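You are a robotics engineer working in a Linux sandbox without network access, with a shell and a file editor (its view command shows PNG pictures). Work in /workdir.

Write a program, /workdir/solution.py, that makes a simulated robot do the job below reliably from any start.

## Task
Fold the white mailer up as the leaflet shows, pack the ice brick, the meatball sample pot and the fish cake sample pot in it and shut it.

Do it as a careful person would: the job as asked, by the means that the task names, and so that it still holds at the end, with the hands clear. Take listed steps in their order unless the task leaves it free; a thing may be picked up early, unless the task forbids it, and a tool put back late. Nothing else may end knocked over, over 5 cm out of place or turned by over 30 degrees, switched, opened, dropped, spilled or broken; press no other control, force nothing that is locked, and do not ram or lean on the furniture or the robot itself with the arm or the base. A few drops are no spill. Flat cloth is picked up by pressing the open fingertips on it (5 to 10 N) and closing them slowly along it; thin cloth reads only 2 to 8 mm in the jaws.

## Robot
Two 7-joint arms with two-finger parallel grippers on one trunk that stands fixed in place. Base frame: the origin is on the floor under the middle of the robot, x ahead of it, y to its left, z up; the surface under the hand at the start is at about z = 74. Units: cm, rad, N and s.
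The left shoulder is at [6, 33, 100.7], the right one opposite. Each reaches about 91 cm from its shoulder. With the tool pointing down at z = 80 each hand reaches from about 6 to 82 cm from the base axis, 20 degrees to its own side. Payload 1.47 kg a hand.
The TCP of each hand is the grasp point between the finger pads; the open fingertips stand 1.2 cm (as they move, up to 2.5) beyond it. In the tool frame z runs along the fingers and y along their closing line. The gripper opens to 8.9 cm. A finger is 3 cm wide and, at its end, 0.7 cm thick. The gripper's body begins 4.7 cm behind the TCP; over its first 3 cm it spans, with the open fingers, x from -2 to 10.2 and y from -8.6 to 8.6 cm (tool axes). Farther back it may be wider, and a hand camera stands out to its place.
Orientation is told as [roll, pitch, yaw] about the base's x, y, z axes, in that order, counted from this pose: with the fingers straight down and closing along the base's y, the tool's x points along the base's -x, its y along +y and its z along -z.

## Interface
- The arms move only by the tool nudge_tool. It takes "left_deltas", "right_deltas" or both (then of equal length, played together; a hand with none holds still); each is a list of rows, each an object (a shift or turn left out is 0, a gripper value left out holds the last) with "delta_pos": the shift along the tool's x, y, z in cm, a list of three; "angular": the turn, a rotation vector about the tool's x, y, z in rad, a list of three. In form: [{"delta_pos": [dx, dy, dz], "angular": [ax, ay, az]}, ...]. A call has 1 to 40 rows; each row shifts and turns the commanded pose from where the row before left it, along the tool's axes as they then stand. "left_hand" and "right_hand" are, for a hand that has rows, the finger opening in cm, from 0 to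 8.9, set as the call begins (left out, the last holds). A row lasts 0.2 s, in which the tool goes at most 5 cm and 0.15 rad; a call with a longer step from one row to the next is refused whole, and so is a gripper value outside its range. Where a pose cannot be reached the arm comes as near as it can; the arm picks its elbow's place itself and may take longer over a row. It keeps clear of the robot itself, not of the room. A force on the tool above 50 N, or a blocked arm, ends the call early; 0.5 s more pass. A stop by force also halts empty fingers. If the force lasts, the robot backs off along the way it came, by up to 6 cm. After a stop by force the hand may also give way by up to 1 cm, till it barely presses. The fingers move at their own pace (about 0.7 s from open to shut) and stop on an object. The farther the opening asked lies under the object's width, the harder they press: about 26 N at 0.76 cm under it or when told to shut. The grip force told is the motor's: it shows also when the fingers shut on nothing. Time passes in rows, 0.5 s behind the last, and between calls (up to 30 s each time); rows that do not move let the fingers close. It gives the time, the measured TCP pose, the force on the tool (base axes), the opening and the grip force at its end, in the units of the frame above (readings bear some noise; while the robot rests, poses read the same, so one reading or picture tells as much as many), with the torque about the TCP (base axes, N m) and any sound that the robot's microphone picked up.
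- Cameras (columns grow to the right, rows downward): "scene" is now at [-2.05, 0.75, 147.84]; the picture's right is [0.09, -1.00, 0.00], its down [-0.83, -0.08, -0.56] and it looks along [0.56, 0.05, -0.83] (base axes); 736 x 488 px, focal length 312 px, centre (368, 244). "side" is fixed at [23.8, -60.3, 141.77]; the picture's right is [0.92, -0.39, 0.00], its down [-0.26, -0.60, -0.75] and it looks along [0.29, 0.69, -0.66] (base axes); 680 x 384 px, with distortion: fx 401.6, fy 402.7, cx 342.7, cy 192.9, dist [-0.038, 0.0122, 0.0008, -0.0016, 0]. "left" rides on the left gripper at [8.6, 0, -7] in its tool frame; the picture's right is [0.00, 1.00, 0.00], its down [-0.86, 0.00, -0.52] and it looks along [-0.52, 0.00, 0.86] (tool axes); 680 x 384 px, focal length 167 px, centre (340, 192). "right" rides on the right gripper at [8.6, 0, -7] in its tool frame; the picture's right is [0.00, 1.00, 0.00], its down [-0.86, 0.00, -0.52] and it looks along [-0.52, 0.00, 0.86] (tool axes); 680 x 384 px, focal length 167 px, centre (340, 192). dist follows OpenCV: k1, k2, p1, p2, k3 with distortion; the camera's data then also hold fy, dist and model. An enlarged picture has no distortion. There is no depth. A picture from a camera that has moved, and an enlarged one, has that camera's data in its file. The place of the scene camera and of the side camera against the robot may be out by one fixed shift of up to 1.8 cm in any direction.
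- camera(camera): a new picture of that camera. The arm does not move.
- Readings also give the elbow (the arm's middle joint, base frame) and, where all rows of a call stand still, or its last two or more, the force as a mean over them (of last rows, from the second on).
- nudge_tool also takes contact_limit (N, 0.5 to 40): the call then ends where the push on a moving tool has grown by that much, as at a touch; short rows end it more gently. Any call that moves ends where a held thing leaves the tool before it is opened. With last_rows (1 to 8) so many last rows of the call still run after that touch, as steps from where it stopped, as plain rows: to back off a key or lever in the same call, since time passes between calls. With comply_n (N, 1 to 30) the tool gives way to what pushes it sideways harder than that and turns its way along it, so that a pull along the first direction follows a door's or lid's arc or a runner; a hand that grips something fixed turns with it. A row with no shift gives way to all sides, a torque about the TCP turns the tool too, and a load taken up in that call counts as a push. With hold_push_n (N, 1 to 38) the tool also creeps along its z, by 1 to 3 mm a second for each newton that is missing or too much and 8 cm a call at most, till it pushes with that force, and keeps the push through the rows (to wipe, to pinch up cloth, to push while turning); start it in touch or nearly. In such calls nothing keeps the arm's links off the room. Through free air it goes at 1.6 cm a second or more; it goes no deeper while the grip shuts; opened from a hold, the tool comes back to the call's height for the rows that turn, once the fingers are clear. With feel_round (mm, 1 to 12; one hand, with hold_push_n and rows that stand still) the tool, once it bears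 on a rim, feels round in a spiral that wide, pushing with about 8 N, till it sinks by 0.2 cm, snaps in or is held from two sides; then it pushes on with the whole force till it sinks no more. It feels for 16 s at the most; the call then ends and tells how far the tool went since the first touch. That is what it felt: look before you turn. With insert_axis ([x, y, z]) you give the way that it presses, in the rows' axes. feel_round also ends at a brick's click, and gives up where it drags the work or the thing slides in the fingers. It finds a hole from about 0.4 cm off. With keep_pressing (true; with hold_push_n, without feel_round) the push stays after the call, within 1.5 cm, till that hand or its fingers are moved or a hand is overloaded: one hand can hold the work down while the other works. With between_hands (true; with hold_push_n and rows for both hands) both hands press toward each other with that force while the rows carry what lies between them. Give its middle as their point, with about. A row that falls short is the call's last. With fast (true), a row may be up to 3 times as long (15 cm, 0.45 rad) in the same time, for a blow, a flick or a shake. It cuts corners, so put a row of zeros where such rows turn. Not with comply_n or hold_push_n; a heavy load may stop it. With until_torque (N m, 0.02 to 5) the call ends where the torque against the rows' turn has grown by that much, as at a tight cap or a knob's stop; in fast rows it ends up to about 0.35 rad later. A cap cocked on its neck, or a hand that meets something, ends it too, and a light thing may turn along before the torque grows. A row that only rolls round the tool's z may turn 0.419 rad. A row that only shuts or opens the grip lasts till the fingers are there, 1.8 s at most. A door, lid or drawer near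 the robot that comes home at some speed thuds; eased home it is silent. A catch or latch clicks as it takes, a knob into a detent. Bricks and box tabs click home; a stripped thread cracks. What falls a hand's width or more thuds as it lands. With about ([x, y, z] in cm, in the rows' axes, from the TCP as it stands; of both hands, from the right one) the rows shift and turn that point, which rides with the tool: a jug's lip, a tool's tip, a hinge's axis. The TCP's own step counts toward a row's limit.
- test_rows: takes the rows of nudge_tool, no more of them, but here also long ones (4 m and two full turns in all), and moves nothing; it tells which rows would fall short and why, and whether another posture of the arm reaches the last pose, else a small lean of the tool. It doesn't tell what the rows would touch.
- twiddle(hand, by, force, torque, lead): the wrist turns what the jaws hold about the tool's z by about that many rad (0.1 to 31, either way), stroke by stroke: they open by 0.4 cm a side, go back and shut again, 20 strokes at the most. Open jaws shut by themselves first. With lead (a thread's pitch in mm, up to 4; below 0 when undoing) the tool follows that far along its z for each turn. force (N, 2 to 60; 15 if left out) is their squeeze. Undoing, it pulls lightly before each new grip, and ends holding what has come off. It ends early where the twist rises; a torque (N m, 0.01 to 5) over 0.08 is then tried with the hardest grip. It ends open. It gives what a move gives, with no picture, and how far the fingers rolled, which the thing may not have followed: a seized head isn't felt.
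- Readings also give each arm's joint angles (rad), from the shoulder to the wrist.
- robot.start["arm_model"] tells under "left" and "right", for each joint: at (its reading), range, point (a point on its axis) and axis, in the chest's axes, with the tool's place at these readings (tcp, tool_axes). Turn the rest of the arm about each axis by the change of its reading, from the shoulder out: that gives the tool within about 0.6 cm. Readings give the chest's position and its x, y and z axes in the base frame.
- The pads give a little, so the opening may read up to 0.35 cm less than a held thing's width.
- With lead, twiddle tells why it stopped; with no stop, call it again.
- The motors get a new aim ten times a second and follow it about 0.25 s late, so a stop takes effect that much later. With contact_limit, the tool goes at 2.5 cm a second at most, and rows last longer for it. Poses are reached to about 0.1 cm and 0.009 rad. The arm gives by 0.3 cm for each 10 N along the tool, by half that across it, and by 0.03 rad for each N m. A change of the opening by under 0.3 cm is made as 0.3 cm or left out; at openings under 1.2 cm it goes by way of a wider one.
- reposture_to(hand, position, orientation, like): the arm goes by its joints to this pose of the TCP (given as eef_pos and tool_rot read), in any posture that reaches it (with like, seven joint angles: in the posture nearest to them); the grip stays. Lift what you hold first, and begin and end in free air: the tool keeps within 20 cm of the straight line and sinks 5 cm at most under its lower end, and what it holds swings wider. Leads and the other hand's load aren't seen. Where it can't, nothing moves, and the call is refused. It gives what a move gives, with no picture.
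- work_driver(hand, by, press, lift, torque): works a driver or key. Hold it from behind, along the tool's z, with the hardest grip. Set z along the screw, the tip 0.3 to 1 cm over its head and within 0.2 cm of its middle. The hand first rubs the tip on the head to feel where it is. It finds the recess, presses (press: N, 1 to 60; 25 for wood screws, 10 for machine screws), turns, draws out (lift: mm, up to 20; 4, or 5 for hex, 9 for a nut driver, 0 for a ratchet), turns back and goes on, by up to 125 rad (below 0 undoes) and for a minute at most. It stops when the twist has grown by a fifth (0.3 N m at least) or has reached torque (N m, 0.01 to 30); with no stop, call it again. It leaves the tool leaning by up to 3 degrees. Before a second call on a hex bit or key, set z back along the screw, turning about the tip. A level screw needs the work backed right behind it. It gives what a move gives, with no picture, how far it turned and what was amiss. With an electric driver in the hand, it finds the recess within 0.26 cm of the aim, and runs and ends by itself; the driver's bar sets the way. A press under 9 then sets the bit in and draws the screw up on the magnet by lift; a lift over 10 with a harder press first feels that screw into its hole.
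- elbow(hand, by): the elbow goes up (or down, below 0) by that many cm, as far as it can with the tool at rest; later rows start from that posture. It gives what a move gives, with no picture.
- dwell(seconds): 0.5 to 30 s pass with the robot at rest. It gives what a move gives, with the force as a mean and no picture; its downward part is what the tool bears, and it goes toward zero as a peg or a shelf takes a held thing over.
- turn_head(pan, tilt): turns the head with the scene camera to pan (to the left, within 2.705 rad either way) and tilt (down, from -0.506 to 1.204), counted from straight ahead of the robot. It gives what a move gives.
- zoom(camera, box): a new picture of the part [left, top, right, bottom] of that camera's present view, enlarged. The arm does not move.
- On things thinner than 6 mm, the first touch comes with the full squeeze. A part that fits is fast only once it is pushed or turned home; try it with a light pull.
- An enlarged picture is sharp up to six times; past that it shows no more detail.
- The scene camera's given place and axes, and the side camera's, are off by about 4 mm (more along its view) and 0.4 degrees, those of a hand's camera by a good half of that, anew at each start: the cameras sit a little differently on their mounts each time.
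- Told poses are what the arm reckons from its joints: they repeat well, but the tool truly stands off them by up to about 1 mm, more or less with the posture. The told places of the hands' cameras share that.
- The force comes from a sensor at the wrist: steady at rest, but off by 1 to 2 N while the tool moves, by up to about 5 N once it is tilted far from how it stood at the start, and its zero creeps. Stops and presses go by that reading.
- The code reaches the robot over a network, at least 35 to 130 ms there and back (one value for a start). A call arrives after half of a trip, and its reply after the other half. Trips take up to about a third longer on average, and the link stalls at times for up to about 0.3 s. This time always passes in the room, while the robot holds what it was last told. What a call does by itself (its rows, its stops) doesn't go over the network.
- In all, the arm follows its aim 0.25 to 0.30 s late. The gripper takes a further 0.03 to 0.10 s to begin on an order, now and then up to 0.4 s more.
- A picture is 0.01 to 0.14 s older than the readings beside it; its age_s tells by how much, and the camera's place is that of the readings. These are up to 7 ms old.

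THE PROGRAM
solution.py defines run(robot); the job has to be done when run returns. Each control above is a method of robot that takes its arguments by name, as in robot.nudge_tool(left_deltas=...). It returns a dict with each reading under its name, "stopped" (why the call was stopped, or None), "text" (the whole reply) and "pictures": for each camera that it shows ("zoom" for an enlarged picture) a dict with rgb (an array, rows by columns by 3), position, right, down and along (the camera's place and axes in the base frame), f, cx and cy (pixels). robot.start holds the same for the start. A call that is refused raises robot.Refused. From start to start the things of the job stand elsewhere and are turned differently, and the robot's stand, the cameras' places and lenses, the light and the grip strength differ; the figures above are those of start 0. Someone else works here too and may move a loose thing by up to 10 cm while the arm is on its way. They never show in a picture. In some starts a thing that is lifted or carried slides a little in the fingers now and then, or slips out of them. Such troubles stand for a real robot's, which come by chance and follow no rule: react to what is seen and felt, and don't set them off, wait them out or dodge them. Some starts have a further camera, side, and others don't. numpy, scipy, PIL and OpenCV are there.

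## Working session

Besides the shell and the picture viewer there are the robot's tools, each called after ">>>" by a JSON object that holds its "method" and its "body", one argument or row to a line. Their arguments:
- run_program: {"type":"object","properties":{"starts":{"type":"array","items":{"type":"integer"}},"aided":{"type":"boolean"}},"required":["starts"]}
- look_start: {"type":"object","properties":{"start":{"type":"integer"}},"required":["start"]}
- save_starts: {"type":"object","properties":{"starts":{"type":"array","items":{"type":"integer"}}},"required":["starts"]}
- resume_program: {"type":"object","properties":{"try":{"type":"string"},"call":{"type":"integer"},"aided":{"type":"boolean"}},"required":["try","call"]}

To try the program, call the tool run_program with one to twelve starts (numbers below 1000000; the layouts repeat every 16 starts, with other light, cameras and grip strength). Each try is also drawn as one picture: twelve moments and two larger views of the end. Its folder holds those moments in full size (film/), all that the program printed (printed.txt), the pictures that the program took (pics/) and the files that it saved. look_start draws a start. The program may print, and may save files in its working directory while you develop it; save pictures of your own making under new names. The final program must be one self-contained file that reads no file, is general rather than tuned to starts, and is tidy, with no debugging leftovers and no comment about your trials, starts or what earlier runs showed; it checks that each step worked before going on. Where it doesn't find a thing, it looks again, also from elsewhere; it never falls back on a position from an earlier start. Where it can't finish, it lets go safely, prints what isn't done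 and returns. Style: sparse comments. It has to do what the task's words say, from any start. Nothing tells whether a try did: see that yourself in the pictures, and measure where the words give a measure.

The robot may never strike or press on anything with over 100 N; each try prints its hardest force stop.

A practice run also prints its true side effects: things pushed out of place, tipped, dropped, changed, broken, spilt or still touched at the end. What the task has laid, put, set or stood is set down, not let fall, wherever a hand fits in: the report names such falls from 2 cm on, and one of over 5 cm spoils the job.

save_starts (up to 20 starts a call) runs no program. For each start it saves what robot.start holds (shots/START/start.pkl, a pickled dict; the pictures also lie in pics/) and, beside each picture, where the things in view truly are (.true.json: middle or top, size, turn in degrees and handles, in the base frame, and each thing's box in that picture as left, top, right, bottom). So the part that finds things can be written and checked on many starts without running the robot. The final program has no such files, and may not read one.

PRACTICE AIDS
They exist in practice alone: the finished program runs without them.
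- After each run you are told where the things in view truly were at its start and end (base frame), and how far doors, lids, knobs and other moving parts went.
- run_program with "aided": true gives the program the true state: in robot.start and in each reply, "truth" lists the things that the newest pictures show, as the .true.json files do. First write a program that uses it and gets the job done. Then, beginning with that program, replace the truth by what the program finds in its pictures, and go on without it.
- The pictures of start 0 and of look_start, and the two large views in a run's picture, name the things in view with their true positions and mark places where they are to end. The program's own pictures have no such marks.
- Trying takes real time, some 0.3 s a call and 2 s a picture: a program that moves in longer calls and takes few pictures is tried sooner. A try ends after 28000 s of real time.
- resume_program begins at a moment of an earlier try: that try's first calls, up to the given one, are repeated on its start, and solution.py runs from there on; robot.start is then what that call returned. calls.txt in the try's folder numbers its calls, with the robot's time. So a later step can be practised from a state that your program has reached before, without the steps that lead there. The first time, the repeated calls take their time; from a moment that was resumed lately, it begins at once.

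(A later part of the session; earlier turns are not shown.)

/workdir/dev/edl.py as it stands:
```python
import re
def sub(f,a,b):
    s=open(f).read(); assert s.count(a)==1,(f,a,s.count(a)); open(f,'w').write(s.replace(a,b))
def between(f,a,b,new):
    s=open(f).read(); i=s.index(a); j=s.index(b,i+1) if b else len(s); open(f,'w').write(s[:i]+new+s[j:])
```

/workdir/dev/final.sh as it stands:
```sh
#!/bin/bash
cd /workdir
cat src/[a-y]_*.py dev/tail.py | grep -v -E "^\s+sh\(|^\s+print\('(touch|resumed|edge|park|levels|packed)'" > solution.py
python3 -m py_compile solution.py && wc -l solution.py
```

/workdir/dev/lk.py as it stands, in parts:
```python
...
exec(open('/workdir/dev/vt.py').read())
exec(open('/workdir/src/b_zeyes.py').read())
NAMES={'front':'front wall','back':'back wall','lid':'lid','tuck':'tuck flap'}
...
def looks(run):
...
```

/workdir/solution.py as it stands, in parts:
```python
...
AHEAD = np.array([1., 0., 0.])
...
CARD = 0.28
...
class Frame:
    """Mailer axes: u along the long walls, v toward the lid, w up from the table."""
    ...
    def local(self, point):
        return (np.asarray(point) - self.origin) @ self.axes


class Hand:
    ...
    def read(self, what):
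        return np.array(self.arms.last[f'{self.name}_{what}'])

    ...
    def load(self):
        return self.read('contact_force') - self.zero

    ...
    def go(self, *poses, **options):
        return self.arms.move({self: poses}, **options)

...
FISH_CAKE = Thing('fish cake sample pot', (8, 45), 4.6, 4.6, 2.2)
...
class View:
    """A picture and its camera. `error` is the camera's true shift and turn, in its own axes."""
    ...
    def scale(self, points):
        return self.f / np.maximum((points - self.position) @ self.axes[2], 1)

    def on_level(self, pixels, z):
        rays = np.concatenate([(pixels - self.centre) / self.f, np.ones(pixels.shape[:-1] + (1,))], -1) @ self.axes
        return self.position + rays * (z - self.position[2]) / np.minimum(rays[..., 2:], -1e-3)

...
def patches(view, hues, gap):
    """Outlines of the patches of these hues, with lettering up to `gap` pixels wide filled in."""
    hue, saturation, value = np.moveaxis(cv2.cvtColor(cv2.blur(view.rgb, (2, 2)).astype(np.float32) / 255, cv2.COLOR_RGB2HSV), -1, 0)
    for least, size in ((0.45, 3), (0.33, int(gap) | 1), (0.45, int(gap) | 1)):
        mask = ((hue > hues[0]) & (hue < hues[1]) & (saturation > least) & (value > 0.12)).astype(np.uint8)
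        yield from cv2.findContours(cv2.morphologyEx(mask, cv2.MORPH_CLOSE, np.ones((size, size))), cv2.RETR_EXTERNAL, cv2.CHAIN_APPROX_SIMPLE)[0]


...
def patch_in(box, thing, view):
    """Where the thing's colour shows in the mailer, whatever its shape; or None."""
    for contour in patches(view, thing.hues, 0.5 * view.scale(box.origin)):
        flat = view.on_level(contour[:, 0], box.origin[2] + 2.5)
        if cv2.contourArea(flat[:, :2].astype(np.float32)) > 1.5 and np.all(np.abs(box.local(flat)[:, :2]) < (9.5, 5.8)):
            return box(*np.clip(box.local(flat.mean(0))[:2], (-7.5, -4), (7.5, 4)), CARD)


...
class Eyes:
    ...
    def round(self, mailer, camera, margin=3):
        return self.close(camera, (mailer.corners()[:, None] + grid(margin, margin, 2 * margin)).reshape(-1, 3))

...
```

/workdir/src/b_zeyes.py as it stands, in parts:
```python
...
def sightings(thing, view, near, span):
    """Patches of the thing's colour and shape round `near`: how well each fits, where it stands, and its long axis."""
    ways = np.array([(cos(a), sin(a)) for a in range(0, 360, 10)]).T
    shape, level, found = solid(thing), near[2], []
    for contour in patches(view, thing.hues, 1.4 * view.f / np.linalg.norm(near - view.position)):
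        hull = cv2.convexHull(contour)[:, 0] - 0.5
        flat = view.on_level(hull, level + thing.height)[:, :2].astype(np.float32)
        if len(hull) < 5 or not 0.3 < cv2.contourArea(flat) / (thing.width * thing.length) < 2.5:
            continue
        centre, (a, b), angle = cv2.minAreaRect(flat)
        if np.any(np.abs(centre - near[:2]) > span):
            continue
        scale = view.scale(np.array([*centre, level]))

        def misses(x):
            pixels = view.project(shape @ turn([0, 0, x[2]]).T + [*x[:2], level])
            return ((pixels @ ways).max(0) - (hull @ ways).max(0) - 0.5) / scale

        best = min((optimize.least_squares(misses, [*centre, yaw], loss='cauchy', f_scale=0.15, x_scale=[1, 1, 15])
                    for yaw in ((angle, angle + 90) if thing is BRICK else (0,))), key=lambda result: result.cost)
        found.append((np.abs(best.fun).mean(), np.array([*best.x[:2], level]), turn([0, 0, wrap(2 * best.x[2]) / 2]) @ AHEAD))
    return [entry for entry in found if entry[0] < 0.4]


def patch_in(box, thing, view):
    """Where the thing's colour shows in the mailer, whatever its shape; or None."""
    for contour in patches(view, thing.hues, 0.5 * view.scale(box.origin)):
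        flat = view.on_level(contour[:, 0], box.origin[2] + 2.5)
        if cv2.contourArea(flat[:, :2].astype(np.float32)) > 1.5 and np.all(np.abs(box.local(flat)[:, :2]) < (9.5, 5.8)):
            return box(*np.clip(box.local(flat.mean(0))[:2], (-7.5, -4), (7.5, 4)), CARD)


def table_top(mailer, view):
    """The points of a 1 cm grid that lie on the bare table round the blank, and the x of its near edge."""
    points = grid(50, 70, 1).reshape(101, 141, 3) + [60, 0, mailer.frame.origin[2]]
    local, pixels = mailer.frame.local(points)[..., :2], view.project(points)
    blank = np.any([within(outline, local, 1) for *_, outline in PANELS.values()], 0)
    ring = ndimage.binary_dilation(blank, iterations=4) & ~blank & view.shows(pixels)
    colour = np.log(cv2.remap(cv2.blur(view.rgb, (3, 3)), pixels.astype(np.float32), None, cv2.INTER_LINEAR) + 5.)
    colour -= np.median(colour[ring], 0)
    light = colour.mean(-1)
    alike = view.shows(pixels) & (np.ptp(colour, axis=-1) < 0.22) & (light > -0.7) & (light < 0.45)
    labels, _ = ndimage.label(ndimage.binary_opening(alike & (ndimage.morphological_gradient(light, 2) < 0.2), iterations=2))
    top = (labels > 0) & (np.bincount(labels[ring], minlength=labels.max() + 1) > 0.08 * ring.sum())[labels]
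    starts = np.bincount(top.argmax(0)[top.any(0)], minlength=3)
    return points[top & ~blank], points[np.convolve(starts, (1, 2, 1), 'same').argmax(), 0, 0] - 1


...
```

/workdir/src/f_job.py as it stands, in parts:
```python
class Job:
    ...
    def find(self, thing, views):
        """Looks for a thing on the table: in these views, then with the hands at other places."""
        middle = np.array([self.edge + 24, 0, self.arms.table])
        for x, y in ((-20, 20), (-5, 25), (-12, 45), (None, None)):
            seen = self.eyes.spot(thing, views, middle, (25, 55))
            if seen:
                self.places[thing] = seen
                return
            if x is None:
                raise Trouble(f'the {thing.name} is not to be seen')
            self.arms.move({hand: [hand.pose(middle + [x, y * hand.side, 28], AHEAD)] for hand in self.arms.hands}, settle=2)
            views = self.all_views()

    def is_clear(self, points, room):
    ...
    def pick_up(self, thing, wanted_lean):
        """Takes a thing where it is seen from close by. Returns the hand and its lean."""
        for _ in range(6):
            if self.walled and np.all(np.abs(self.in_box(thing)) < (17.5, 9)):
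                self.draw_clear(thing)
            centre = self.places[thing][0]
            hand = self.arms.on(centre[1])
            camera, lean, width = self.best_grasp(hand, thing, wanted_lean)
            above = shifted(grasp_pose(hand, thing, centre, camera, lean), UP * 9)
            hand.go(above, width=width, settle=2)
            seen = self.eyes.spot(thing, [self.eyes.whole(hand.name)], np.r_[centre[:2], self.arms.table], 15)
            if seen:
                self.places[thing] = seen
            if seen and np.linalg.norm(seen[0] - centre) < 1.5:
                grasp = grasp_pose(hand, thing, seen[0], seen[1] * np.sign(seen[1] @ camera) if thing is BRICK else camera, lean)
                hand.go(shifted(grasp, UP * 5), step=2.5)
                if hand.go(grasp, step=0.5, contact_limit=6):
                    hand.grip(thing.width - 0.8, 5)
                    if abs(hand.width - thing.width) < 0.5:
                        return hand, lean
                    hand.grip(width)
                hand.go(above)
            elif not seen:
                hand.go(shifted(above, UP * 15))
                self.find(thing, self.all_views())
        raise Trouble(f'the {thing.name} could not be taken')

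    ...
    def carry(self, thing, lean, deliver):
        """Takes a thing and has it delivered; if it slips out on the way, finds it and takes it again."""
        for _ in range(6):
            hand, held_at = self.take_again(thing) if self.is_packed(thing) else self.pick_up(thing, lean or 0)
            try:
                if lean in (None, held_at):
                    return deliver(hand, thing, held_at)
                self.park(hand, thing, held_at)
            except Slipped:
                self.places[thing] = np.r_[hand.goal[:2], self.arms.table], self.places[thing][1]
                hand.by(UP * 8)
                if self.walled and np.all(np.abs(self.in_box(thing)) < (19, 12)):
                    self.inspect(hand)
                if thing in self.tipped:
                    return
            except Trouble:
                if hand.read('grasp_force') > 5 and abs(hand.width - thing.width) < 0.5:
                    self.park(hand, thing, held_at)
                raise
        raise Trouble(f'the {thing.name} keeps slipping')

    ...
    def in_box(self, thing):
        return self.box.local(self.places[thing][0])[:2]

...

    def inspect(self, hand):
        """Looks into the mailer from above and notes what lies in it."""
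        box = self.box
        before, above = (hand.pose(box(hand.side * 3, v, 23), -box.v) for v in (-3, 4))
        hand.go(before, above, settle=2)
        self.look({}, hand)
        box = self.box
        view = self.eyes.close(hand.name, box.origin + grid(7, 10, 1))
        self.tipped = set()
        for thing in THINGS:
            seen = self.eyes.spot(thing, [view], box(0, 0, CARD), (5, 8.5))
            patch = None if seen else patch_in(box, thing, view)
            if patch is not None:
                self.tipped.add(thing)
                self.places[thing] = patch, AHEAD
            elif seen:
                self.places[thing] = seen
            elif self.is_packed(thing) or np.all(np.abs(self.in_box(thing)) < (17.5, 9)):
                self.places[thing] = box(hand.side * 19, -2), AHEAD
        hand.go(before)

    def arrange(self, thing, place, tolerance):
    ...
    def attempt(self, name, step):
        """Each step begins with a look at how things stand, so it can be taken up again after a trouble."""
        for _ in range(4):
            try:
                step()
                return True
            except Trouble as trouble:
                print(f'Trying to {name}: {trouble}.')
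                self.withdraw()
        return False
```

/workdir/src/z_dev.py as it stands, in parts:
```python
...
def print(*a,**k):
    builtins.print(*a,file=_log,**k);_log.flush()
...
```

View /tmp/a.png

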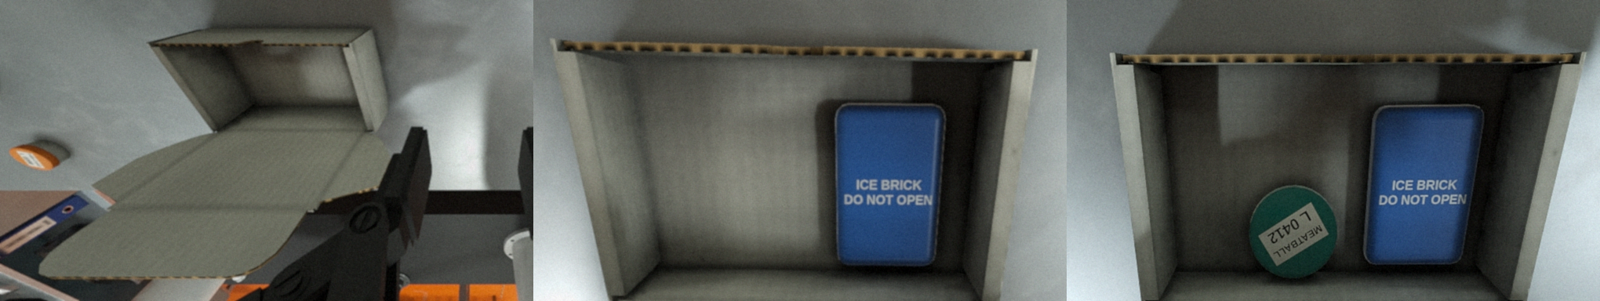

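```bash
cd /workdir && cat > /tmp/t1.py <<'E'
import sys,json,glob,numpy as np,cv2
sys.path.insert(0,'/workdir')
import solution as S
from PIL import Image
def view(f):
    j=json.load(open(f.replace('.png','.json')));j['rgb']=np.array(Image.open(f).convert('RGB'))
    return S.View('left',j,np.zeros(6))
box=S.Frame(46,0,74,89)
for n in ('419','441'):
    v=view(f'runs/080_start106/pics/{n}_zoom.png')
    print(n,S.patch_in(box,S.FISH_CAKE,v))
    for c in S.patches(v,S.FISH_CAKE.hues,.5*v.scale(box.origin)):
        flat=v.on_level(c[:,0],76.5);a=cv2.contourArea(flat[:,:2].astype(np.float32))
        if a>.8: l=box.local(flat);r=box.local(v.on_level(c[:,0],79.4));print(round(a,1),l.min(0)[:2].round(1),l.max(0)[:2].round(1),'rim',r.min(0)[:2].round(1),r.max(0)[:2].round(1))
E
python3 /tmp/t1.py; grep -n -E "dropped|Trying|packed|^==|spot" runs/077_start24/log.txt | tail -30 | cut -c1-150; grep -l -r "tipped" runs/07[5-9]*/log.txt
```

```text
419 None
1.6 [-9.6 -5.7] [ 1.4 -5.4] rim [-9.  -5.5] [ 1.  -5.3]
1.4 [ 1.5 -5.7] [10.4 -5.4] rim [ 1.1 -5.5] [ 9.1 -5.3]
5.6 [-10.   -5.8] [10.4 -5.4] rim [-9.3 -5.6] [ 9.1 -5.3]
3.5 [-9.9 -5.7] [10.4 -5.4] rim [-9.3 -5.5] [ 9.1 -5.3]
441 None
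1.9 [-9.8 -5.5] [ 3.5 -5.2] rim [-8.5 -5.4] [ 3.4 -5.2]
4.8 [-10.6  -5.6] [ 9.5 -5.1] rim [-9.3 -5.5] [ 8.8 -5.1]
2.7 [-10.4  -5.5] [ 7.2 -5.2] rim [-9.2 -5.4] [ 6.8 -5.2]
87:.. 443 spot meat None None
88:.. 443 spot fish None None
89:.. 446 spot meat None None
90:.. 450 spot meat (array([46.07, 10.27]), 3) ('err', array([-0.63,  0.77]), 178.0)
91:.. 452 spot meat None None
92:.. 456 spot meat (array([46.1, 10.4]), 2) ('err', array([-0.6,  0.9]), 178.0)
93:.. 458 spot meat None None
94:.. 462 spot meat (array([46.12, 10.13]), 56) ('err', array([-0.58,  0.63]), 178.0)
95:.. 464 spot meat None None
96:.. 468 spot meat (array([46.13, 10.27]), 2) ('err', array([-0.57,  0.77]), 178.0)
97:.. 470 spot meat None None
98:.. 474 spot meat (array([46.1 , 10.34]), 32) ('err', array([-0.6 ,  0.84]), 178.0)
99:.. 476 spot meat None None
100:.. 480 spot meat (array([46.1 , 10.24]), 63) ('err', array([-0.6 ,  0.74]), 178.0)
101:Trying to pack the meatball sample pot: the meatball sample pot could not be taken.
105:.. 500 spot ice  (array([44.38, -1.83]), -4) ('err', array([-0.12, -0.03]), 86.0)
106:.. 500 spot meat None None
107:.. 500 spot fish None None
109:.. 518 spot ice  (array([44.42, -1.89]), -1) ('err', array([-0.08,  0.01]), 88.0)
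110:.. 518 spot meat None None
111:.. 518 spot fish None None
112:packed [14.  0.]
114:.. 525 spot meat None None
115:.. 529 spot meat None None
116:.. 533 spot meat None None
117:.. 537 spot meat None None
118:.. 541 spot meat None None
119:Trying to pack the meatball sample pot: the meatball sample pot is not to be seen.
132:    hand, held_at = self.take_again(thing) if self.is_packed(thing) else self.pick_up(thing, lean or 0)
134:  File "solution.py", line 1491, in is_packed
```

```bash
cd /workdir && cat > /tmp/e1.py <<'E'
exec(open('/workdir/dev/edl.py').read())
import subprocess
g='src/b_zeyes.py';f='src/f_job.py'
h=[x for x in ('src/b_vision.py',g) if 'def patch_in' in open(x).read()][0]
sub(h,"centre, (a, b), angle = cv2.minAreaRect(flat)","centre, _, angle = cv2.minAreaRect(flat)")
between(h,"def patch_in","def table_top",'''def patch_in(box, thing, view):
    """Where the thing's colour shows in the mailer, whatever its shape; or None. The walls' cut edges are orange too."""
    for contour in patches(view, thing.hues, 0.5 * view.scale(box.origin)):
        flat, at_rim = (box.local(view.on_level(contour[:, 0], box.origin[2] + w))[:, :2] for w in (2.5, 5.4))
        if cv2.contourArea(flat.astype(np.float32)) > 1.5 and np.all(np.abs(at_rim.mean(0)) < (8, 4.3)):
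            return box(*np.clip(flat.mean(0), (-7.5, -4), (7.5, 4)), CARD)


''')
sub(f,"            except Trouble as trouble:\n                print(f'Trying","            except (Trouble, ValueError) as trouble:\n                print(f'Trying")
sub(f,"            if self.walled and np.all(np.abs(self.in_box(thing)) < (17.5, 9)):\n","            if self.is_near(thing):\n")
sub(f,"                if self.walled and np.all(np.abs(self.in_box(thing)) < (19, 12)):\n","                if self.is_near(thing):\n")
sub(f,"    def inspect(self, hand):","""    def is_near(self, thing):
        return self.walled and np.all(np.abs(self.in_box(thing)) < (17.5, 9))

    def inspect(self, hand):""")
between(f,"            patch = None if seen else","        hand.go(before)\n",'''            if seen:
                self.places[thing] = seen
            elif self.is_near(thing):
                patch = patch_in(box, thing, view)
                self.places[thing] = box(hand.side * 19, -2) if patch is None else patch, AHEAD
                if patch is not None:
                    self.tipped.add(thing)
''')
E
python3 /tmp/e1.py; dev/final.sh
cat > /tmp/t1.py <<'E'
import sys,json,glob,pickle,numpy as np,cv2
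sys.path.insert(0,'/workdir')
import solution as S
from PIL import Image
def view(f):
    j=json.load(open(f.replace('.png','.json')));j['rgb']=np.array(Image.open(f).convert('RGB'))
    return S.View('left',j,np.zeros(6))
B={100:(53.1,0,88),101:(46,-.4,89),102:(46,.2,88),103:(46.1,.1,88),104:(45.8,-.2,89),105:(46.2,.6,87),106:(46,0,89),107:(45.1,0,89)}
D={f'080_start{k}':v for k,v in B.items()}
for d in sorted(glob.glob('runs/07[5-8]_*')):
    try: L=pickle.load(open(d+'/looks.pkl','rb'))
    except Exception: continue
    t=L[-1]['truth']['white mailer'];D[d[5:]]=(*t['centre'][:2],t['yaw'])
for d,(x,y,yaw) in D.items():
    box=S.Frame(x,y,74,yaw);out=[]
    for f in sorted(glob.glob(f'runs/{d}/pics/*_zoom.json'),key=lambda s:int(s.split('/')[-1].split('_')[0])):
        j=json.load(open(f));p=box.local(j['position'])
        if j['f']>600 and abs(abs(p[0])-3)<.8 and abs(p[1]+4.6)<1 and 31<p[2]<34:
            v=view(f.replace('.json','.png'))
            out.append(''.join('S' if S.sightings(t,v,box(0,0,.28),(5,8.5)) else 'P' if S.patch_in(box,t,v) is not None else '-' for t in S.THINGS))
    print(d,out)
E
python3 /tmp/t1.py
```

```text
1634 solution.py
080_start100 ['S--', 'SS-', 'SSS']
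080_start101 ['S--', 'SS-', 'SSS']
080_start102 ['S--', 'SS-', 'SSS']
080_start103 ['S--', 'SS-', 'SSS']
080_start104 ['S--', 'SS-', 'SSS']
080_start105 ['S--', 'SS-', 'SSS']
080_start106 ['S--', 'SS-']
080_start107 ['S--', 'SS-', 'SSS']
075_start1 ['S--', 'SS-', 'SSS']
075_start10 ['S--', 'SS-', 'SSS']
075_start13 ['---', 'S--', 'SS-', 'SSS']
075_start3 ['S--', 'SSP', 'SSS']
075_start4 ['S--', 'SS-', 'SSS']
075_start9 ['S--', 'SS-', 'SSS']
076_start16 []
076_start18 ['S--', 'SS-', 'SSS']
076_start21 ['S-P']
076_start22 ['S--', 'SSP', 'SSS']
076_start24 ['S--', 'SS-', 'SSS']
076_start27 ['S-P']
076_start28 []
076_start31 ['S--', 'S--', 'SS-', 'SSS']
077_start16 []
077_start18 []
077_start22 ['SSP']
077_start24 []
078_start18 []
078_start22 ['S--', 'S--', 'S--', 'SS-', 'SS-', 'SS-', 'SSS', 'SSS']
078_start24 ['---']
```

```bash
cd /workdir && cat >> /tmp/t1.py <<'E'
ims=[]
for d,(x,y,yaw) in D.items():
    box=S.Frame(x,y,74,yaw)
    for f in sorted(glob.glob(f'runs/{d}/pics/*_zoom.json')):
        j=json.load(open(f));p=box.local(j['position'])
        if j['f']>600 and abs(abs(p[0])-3)<.8 and abs(p[1]+4.6)<1 and 31<p[2]<34:
            v=view(f.replace('.json','.png'));t=S.FISH_CAKE
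            if not S.sightings(t,v,box(0,0,.28),(5,8.5)) and S.patch_in(box,t,v) is not None:
                im=v.rgb.copy()
                for i,c in enumerate(S.patches(v,t.hues,.5*v.scale(box.origin))):
                    flat,r=(box.local(v.on_level(c[:,0],74+w))[:,:2] for w in(2.5,5.4))
                    if cv2.contourArea(flat.astype(np.float32))>1.5 and np.all(np.abs(r.mean(0))<(8,4.3)): cv2.drawContours(im,[c],-1,(255,0,255),1);print('>>',d,f[-14:],r.mean(0).round(1),round(cv2.contourArea(flat.astype(np.float32)),1))
                ims.append(im)
while len(ims)%2: ims.append(ims[0]*0)
Image.fromarray(np.vstack([np.hstack(ims[i:i+2]) for i in range(0,len(ims),2)])).save('/tmp/a.png')
E
python3 /tmp/t1.py | grep '>>'
```

```text
>> 075_start3 /435_zoom.json [-1.2 -4.1] 3.7
>> 076_start21 /400_zoom.json [ 1.5 -4.3] 4.2
>> 076_start22 /444_zoom.json [-0.2 -4.3] 4.0
>> 076_start27 /404_zoom.json [ 0.4 -4.1] 2.9
>> 077_start22 /893_zoom.json [ 4.2 -1.3] 3.9
>> 077_start22 /893_zoom.json [ 4.  -1.7] 5.6
>> 077_start22 /893_zoom.json [ 4.2 -1.3] 3.9
```

View /tmp/a.png

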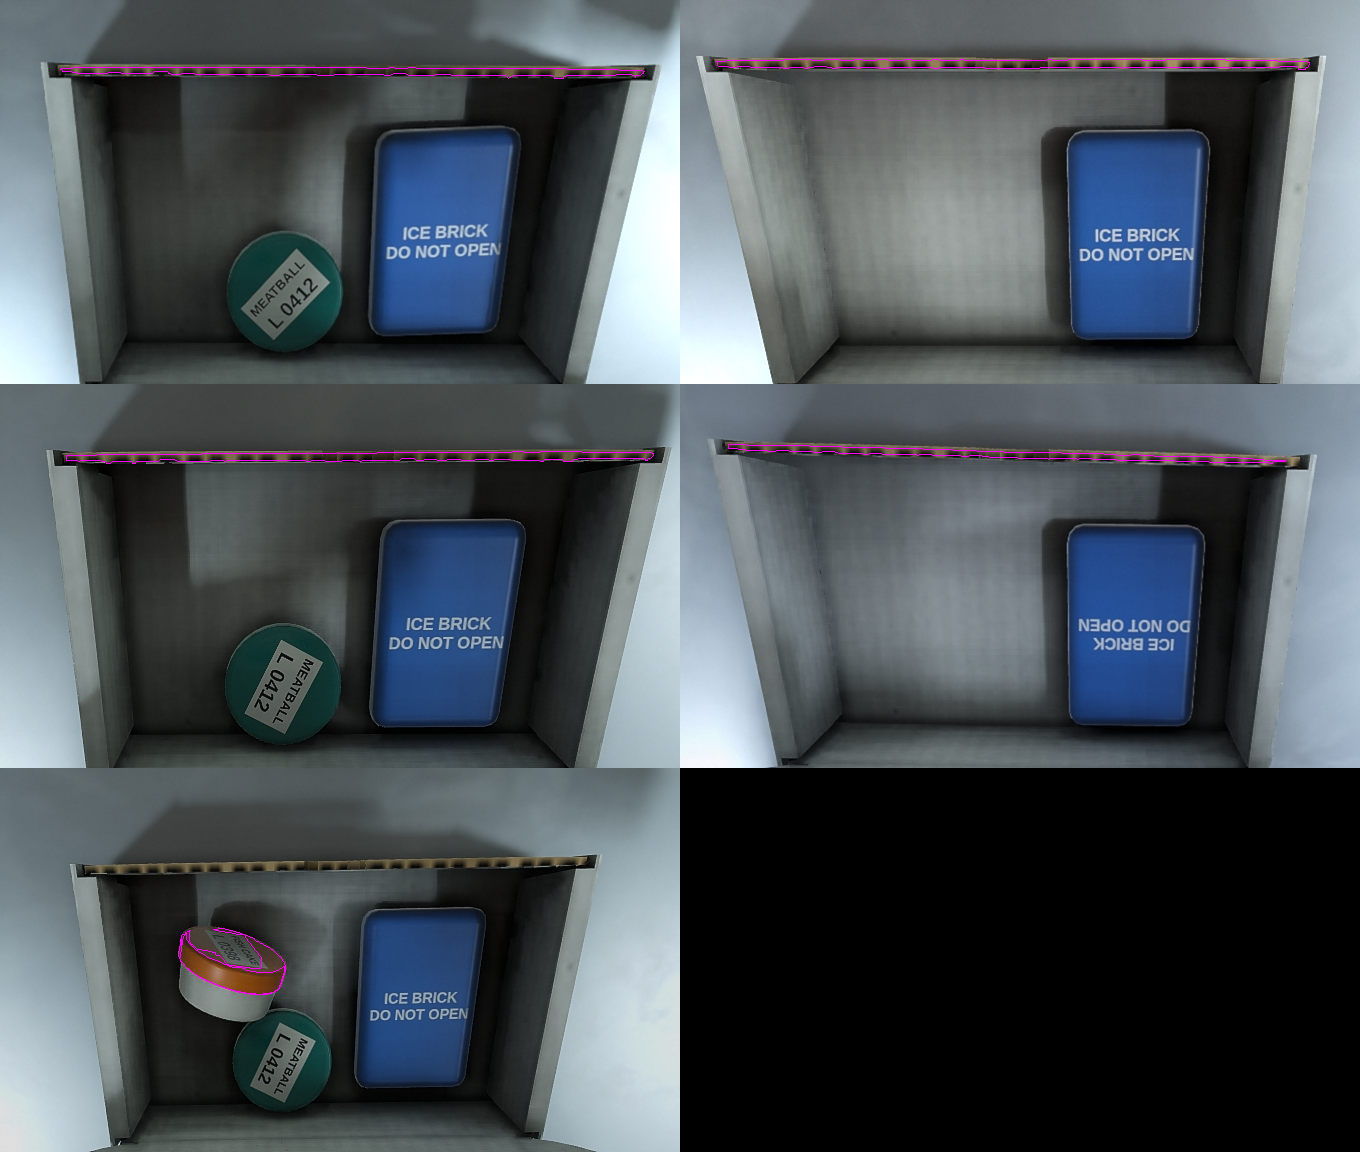

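```bash
cd /workdir && cat > /tmp/e1.py <<'E'
exec(open('/workdir/dev/edl.py').read())
h=[x for x in ('src/b_vision.py','src/b_zeyes.py') if 'def patch_in' in open(x).read()][0]
between(h,"def patch_in","def table_top",'''def patch_in(box, thing, view):
    """Where the thing's colour shows in the mailer; or None. Thin strips at the rim are the card's brown cut edge."""
    for contour in patches(view, thing.hues, 0.5 * view.scale(box.origin)):
        flat, at_rim = (box.local(view.on_level(contour[:, 0], box.origin[2] + w))[:, :2].astype(np.float32) for w in (2.5, 5.4))
        if cv2.contourArea(flat) > max(1.5, 0.45 * np.ptp(flat, axis=0).max()) and np.all(np.abs(at_rim.mean(0)) < (8, 4.3)):
            return box(*np.clip(flat.mean(0), (-7.5, -4), (7.5, 4)), CARD)


''')
E
python3 /tmp/e1.py; dev/final.sh; python3 /tmp/t1.py | grep -E "P|>>"; cp solution.py dev/final_v2.py.txt
```

```text
1634 solution.py
077_start22 ['SSP']
>> 077_start22 /893_zoom.json [ 4.2 -1.3] 3.9
>> 077_start22 /893_zoom.json [ 4.  -1.7] 5.6
>> 077_start22 /893_zoom.json [ 4.2 -1.3] 3.9
```

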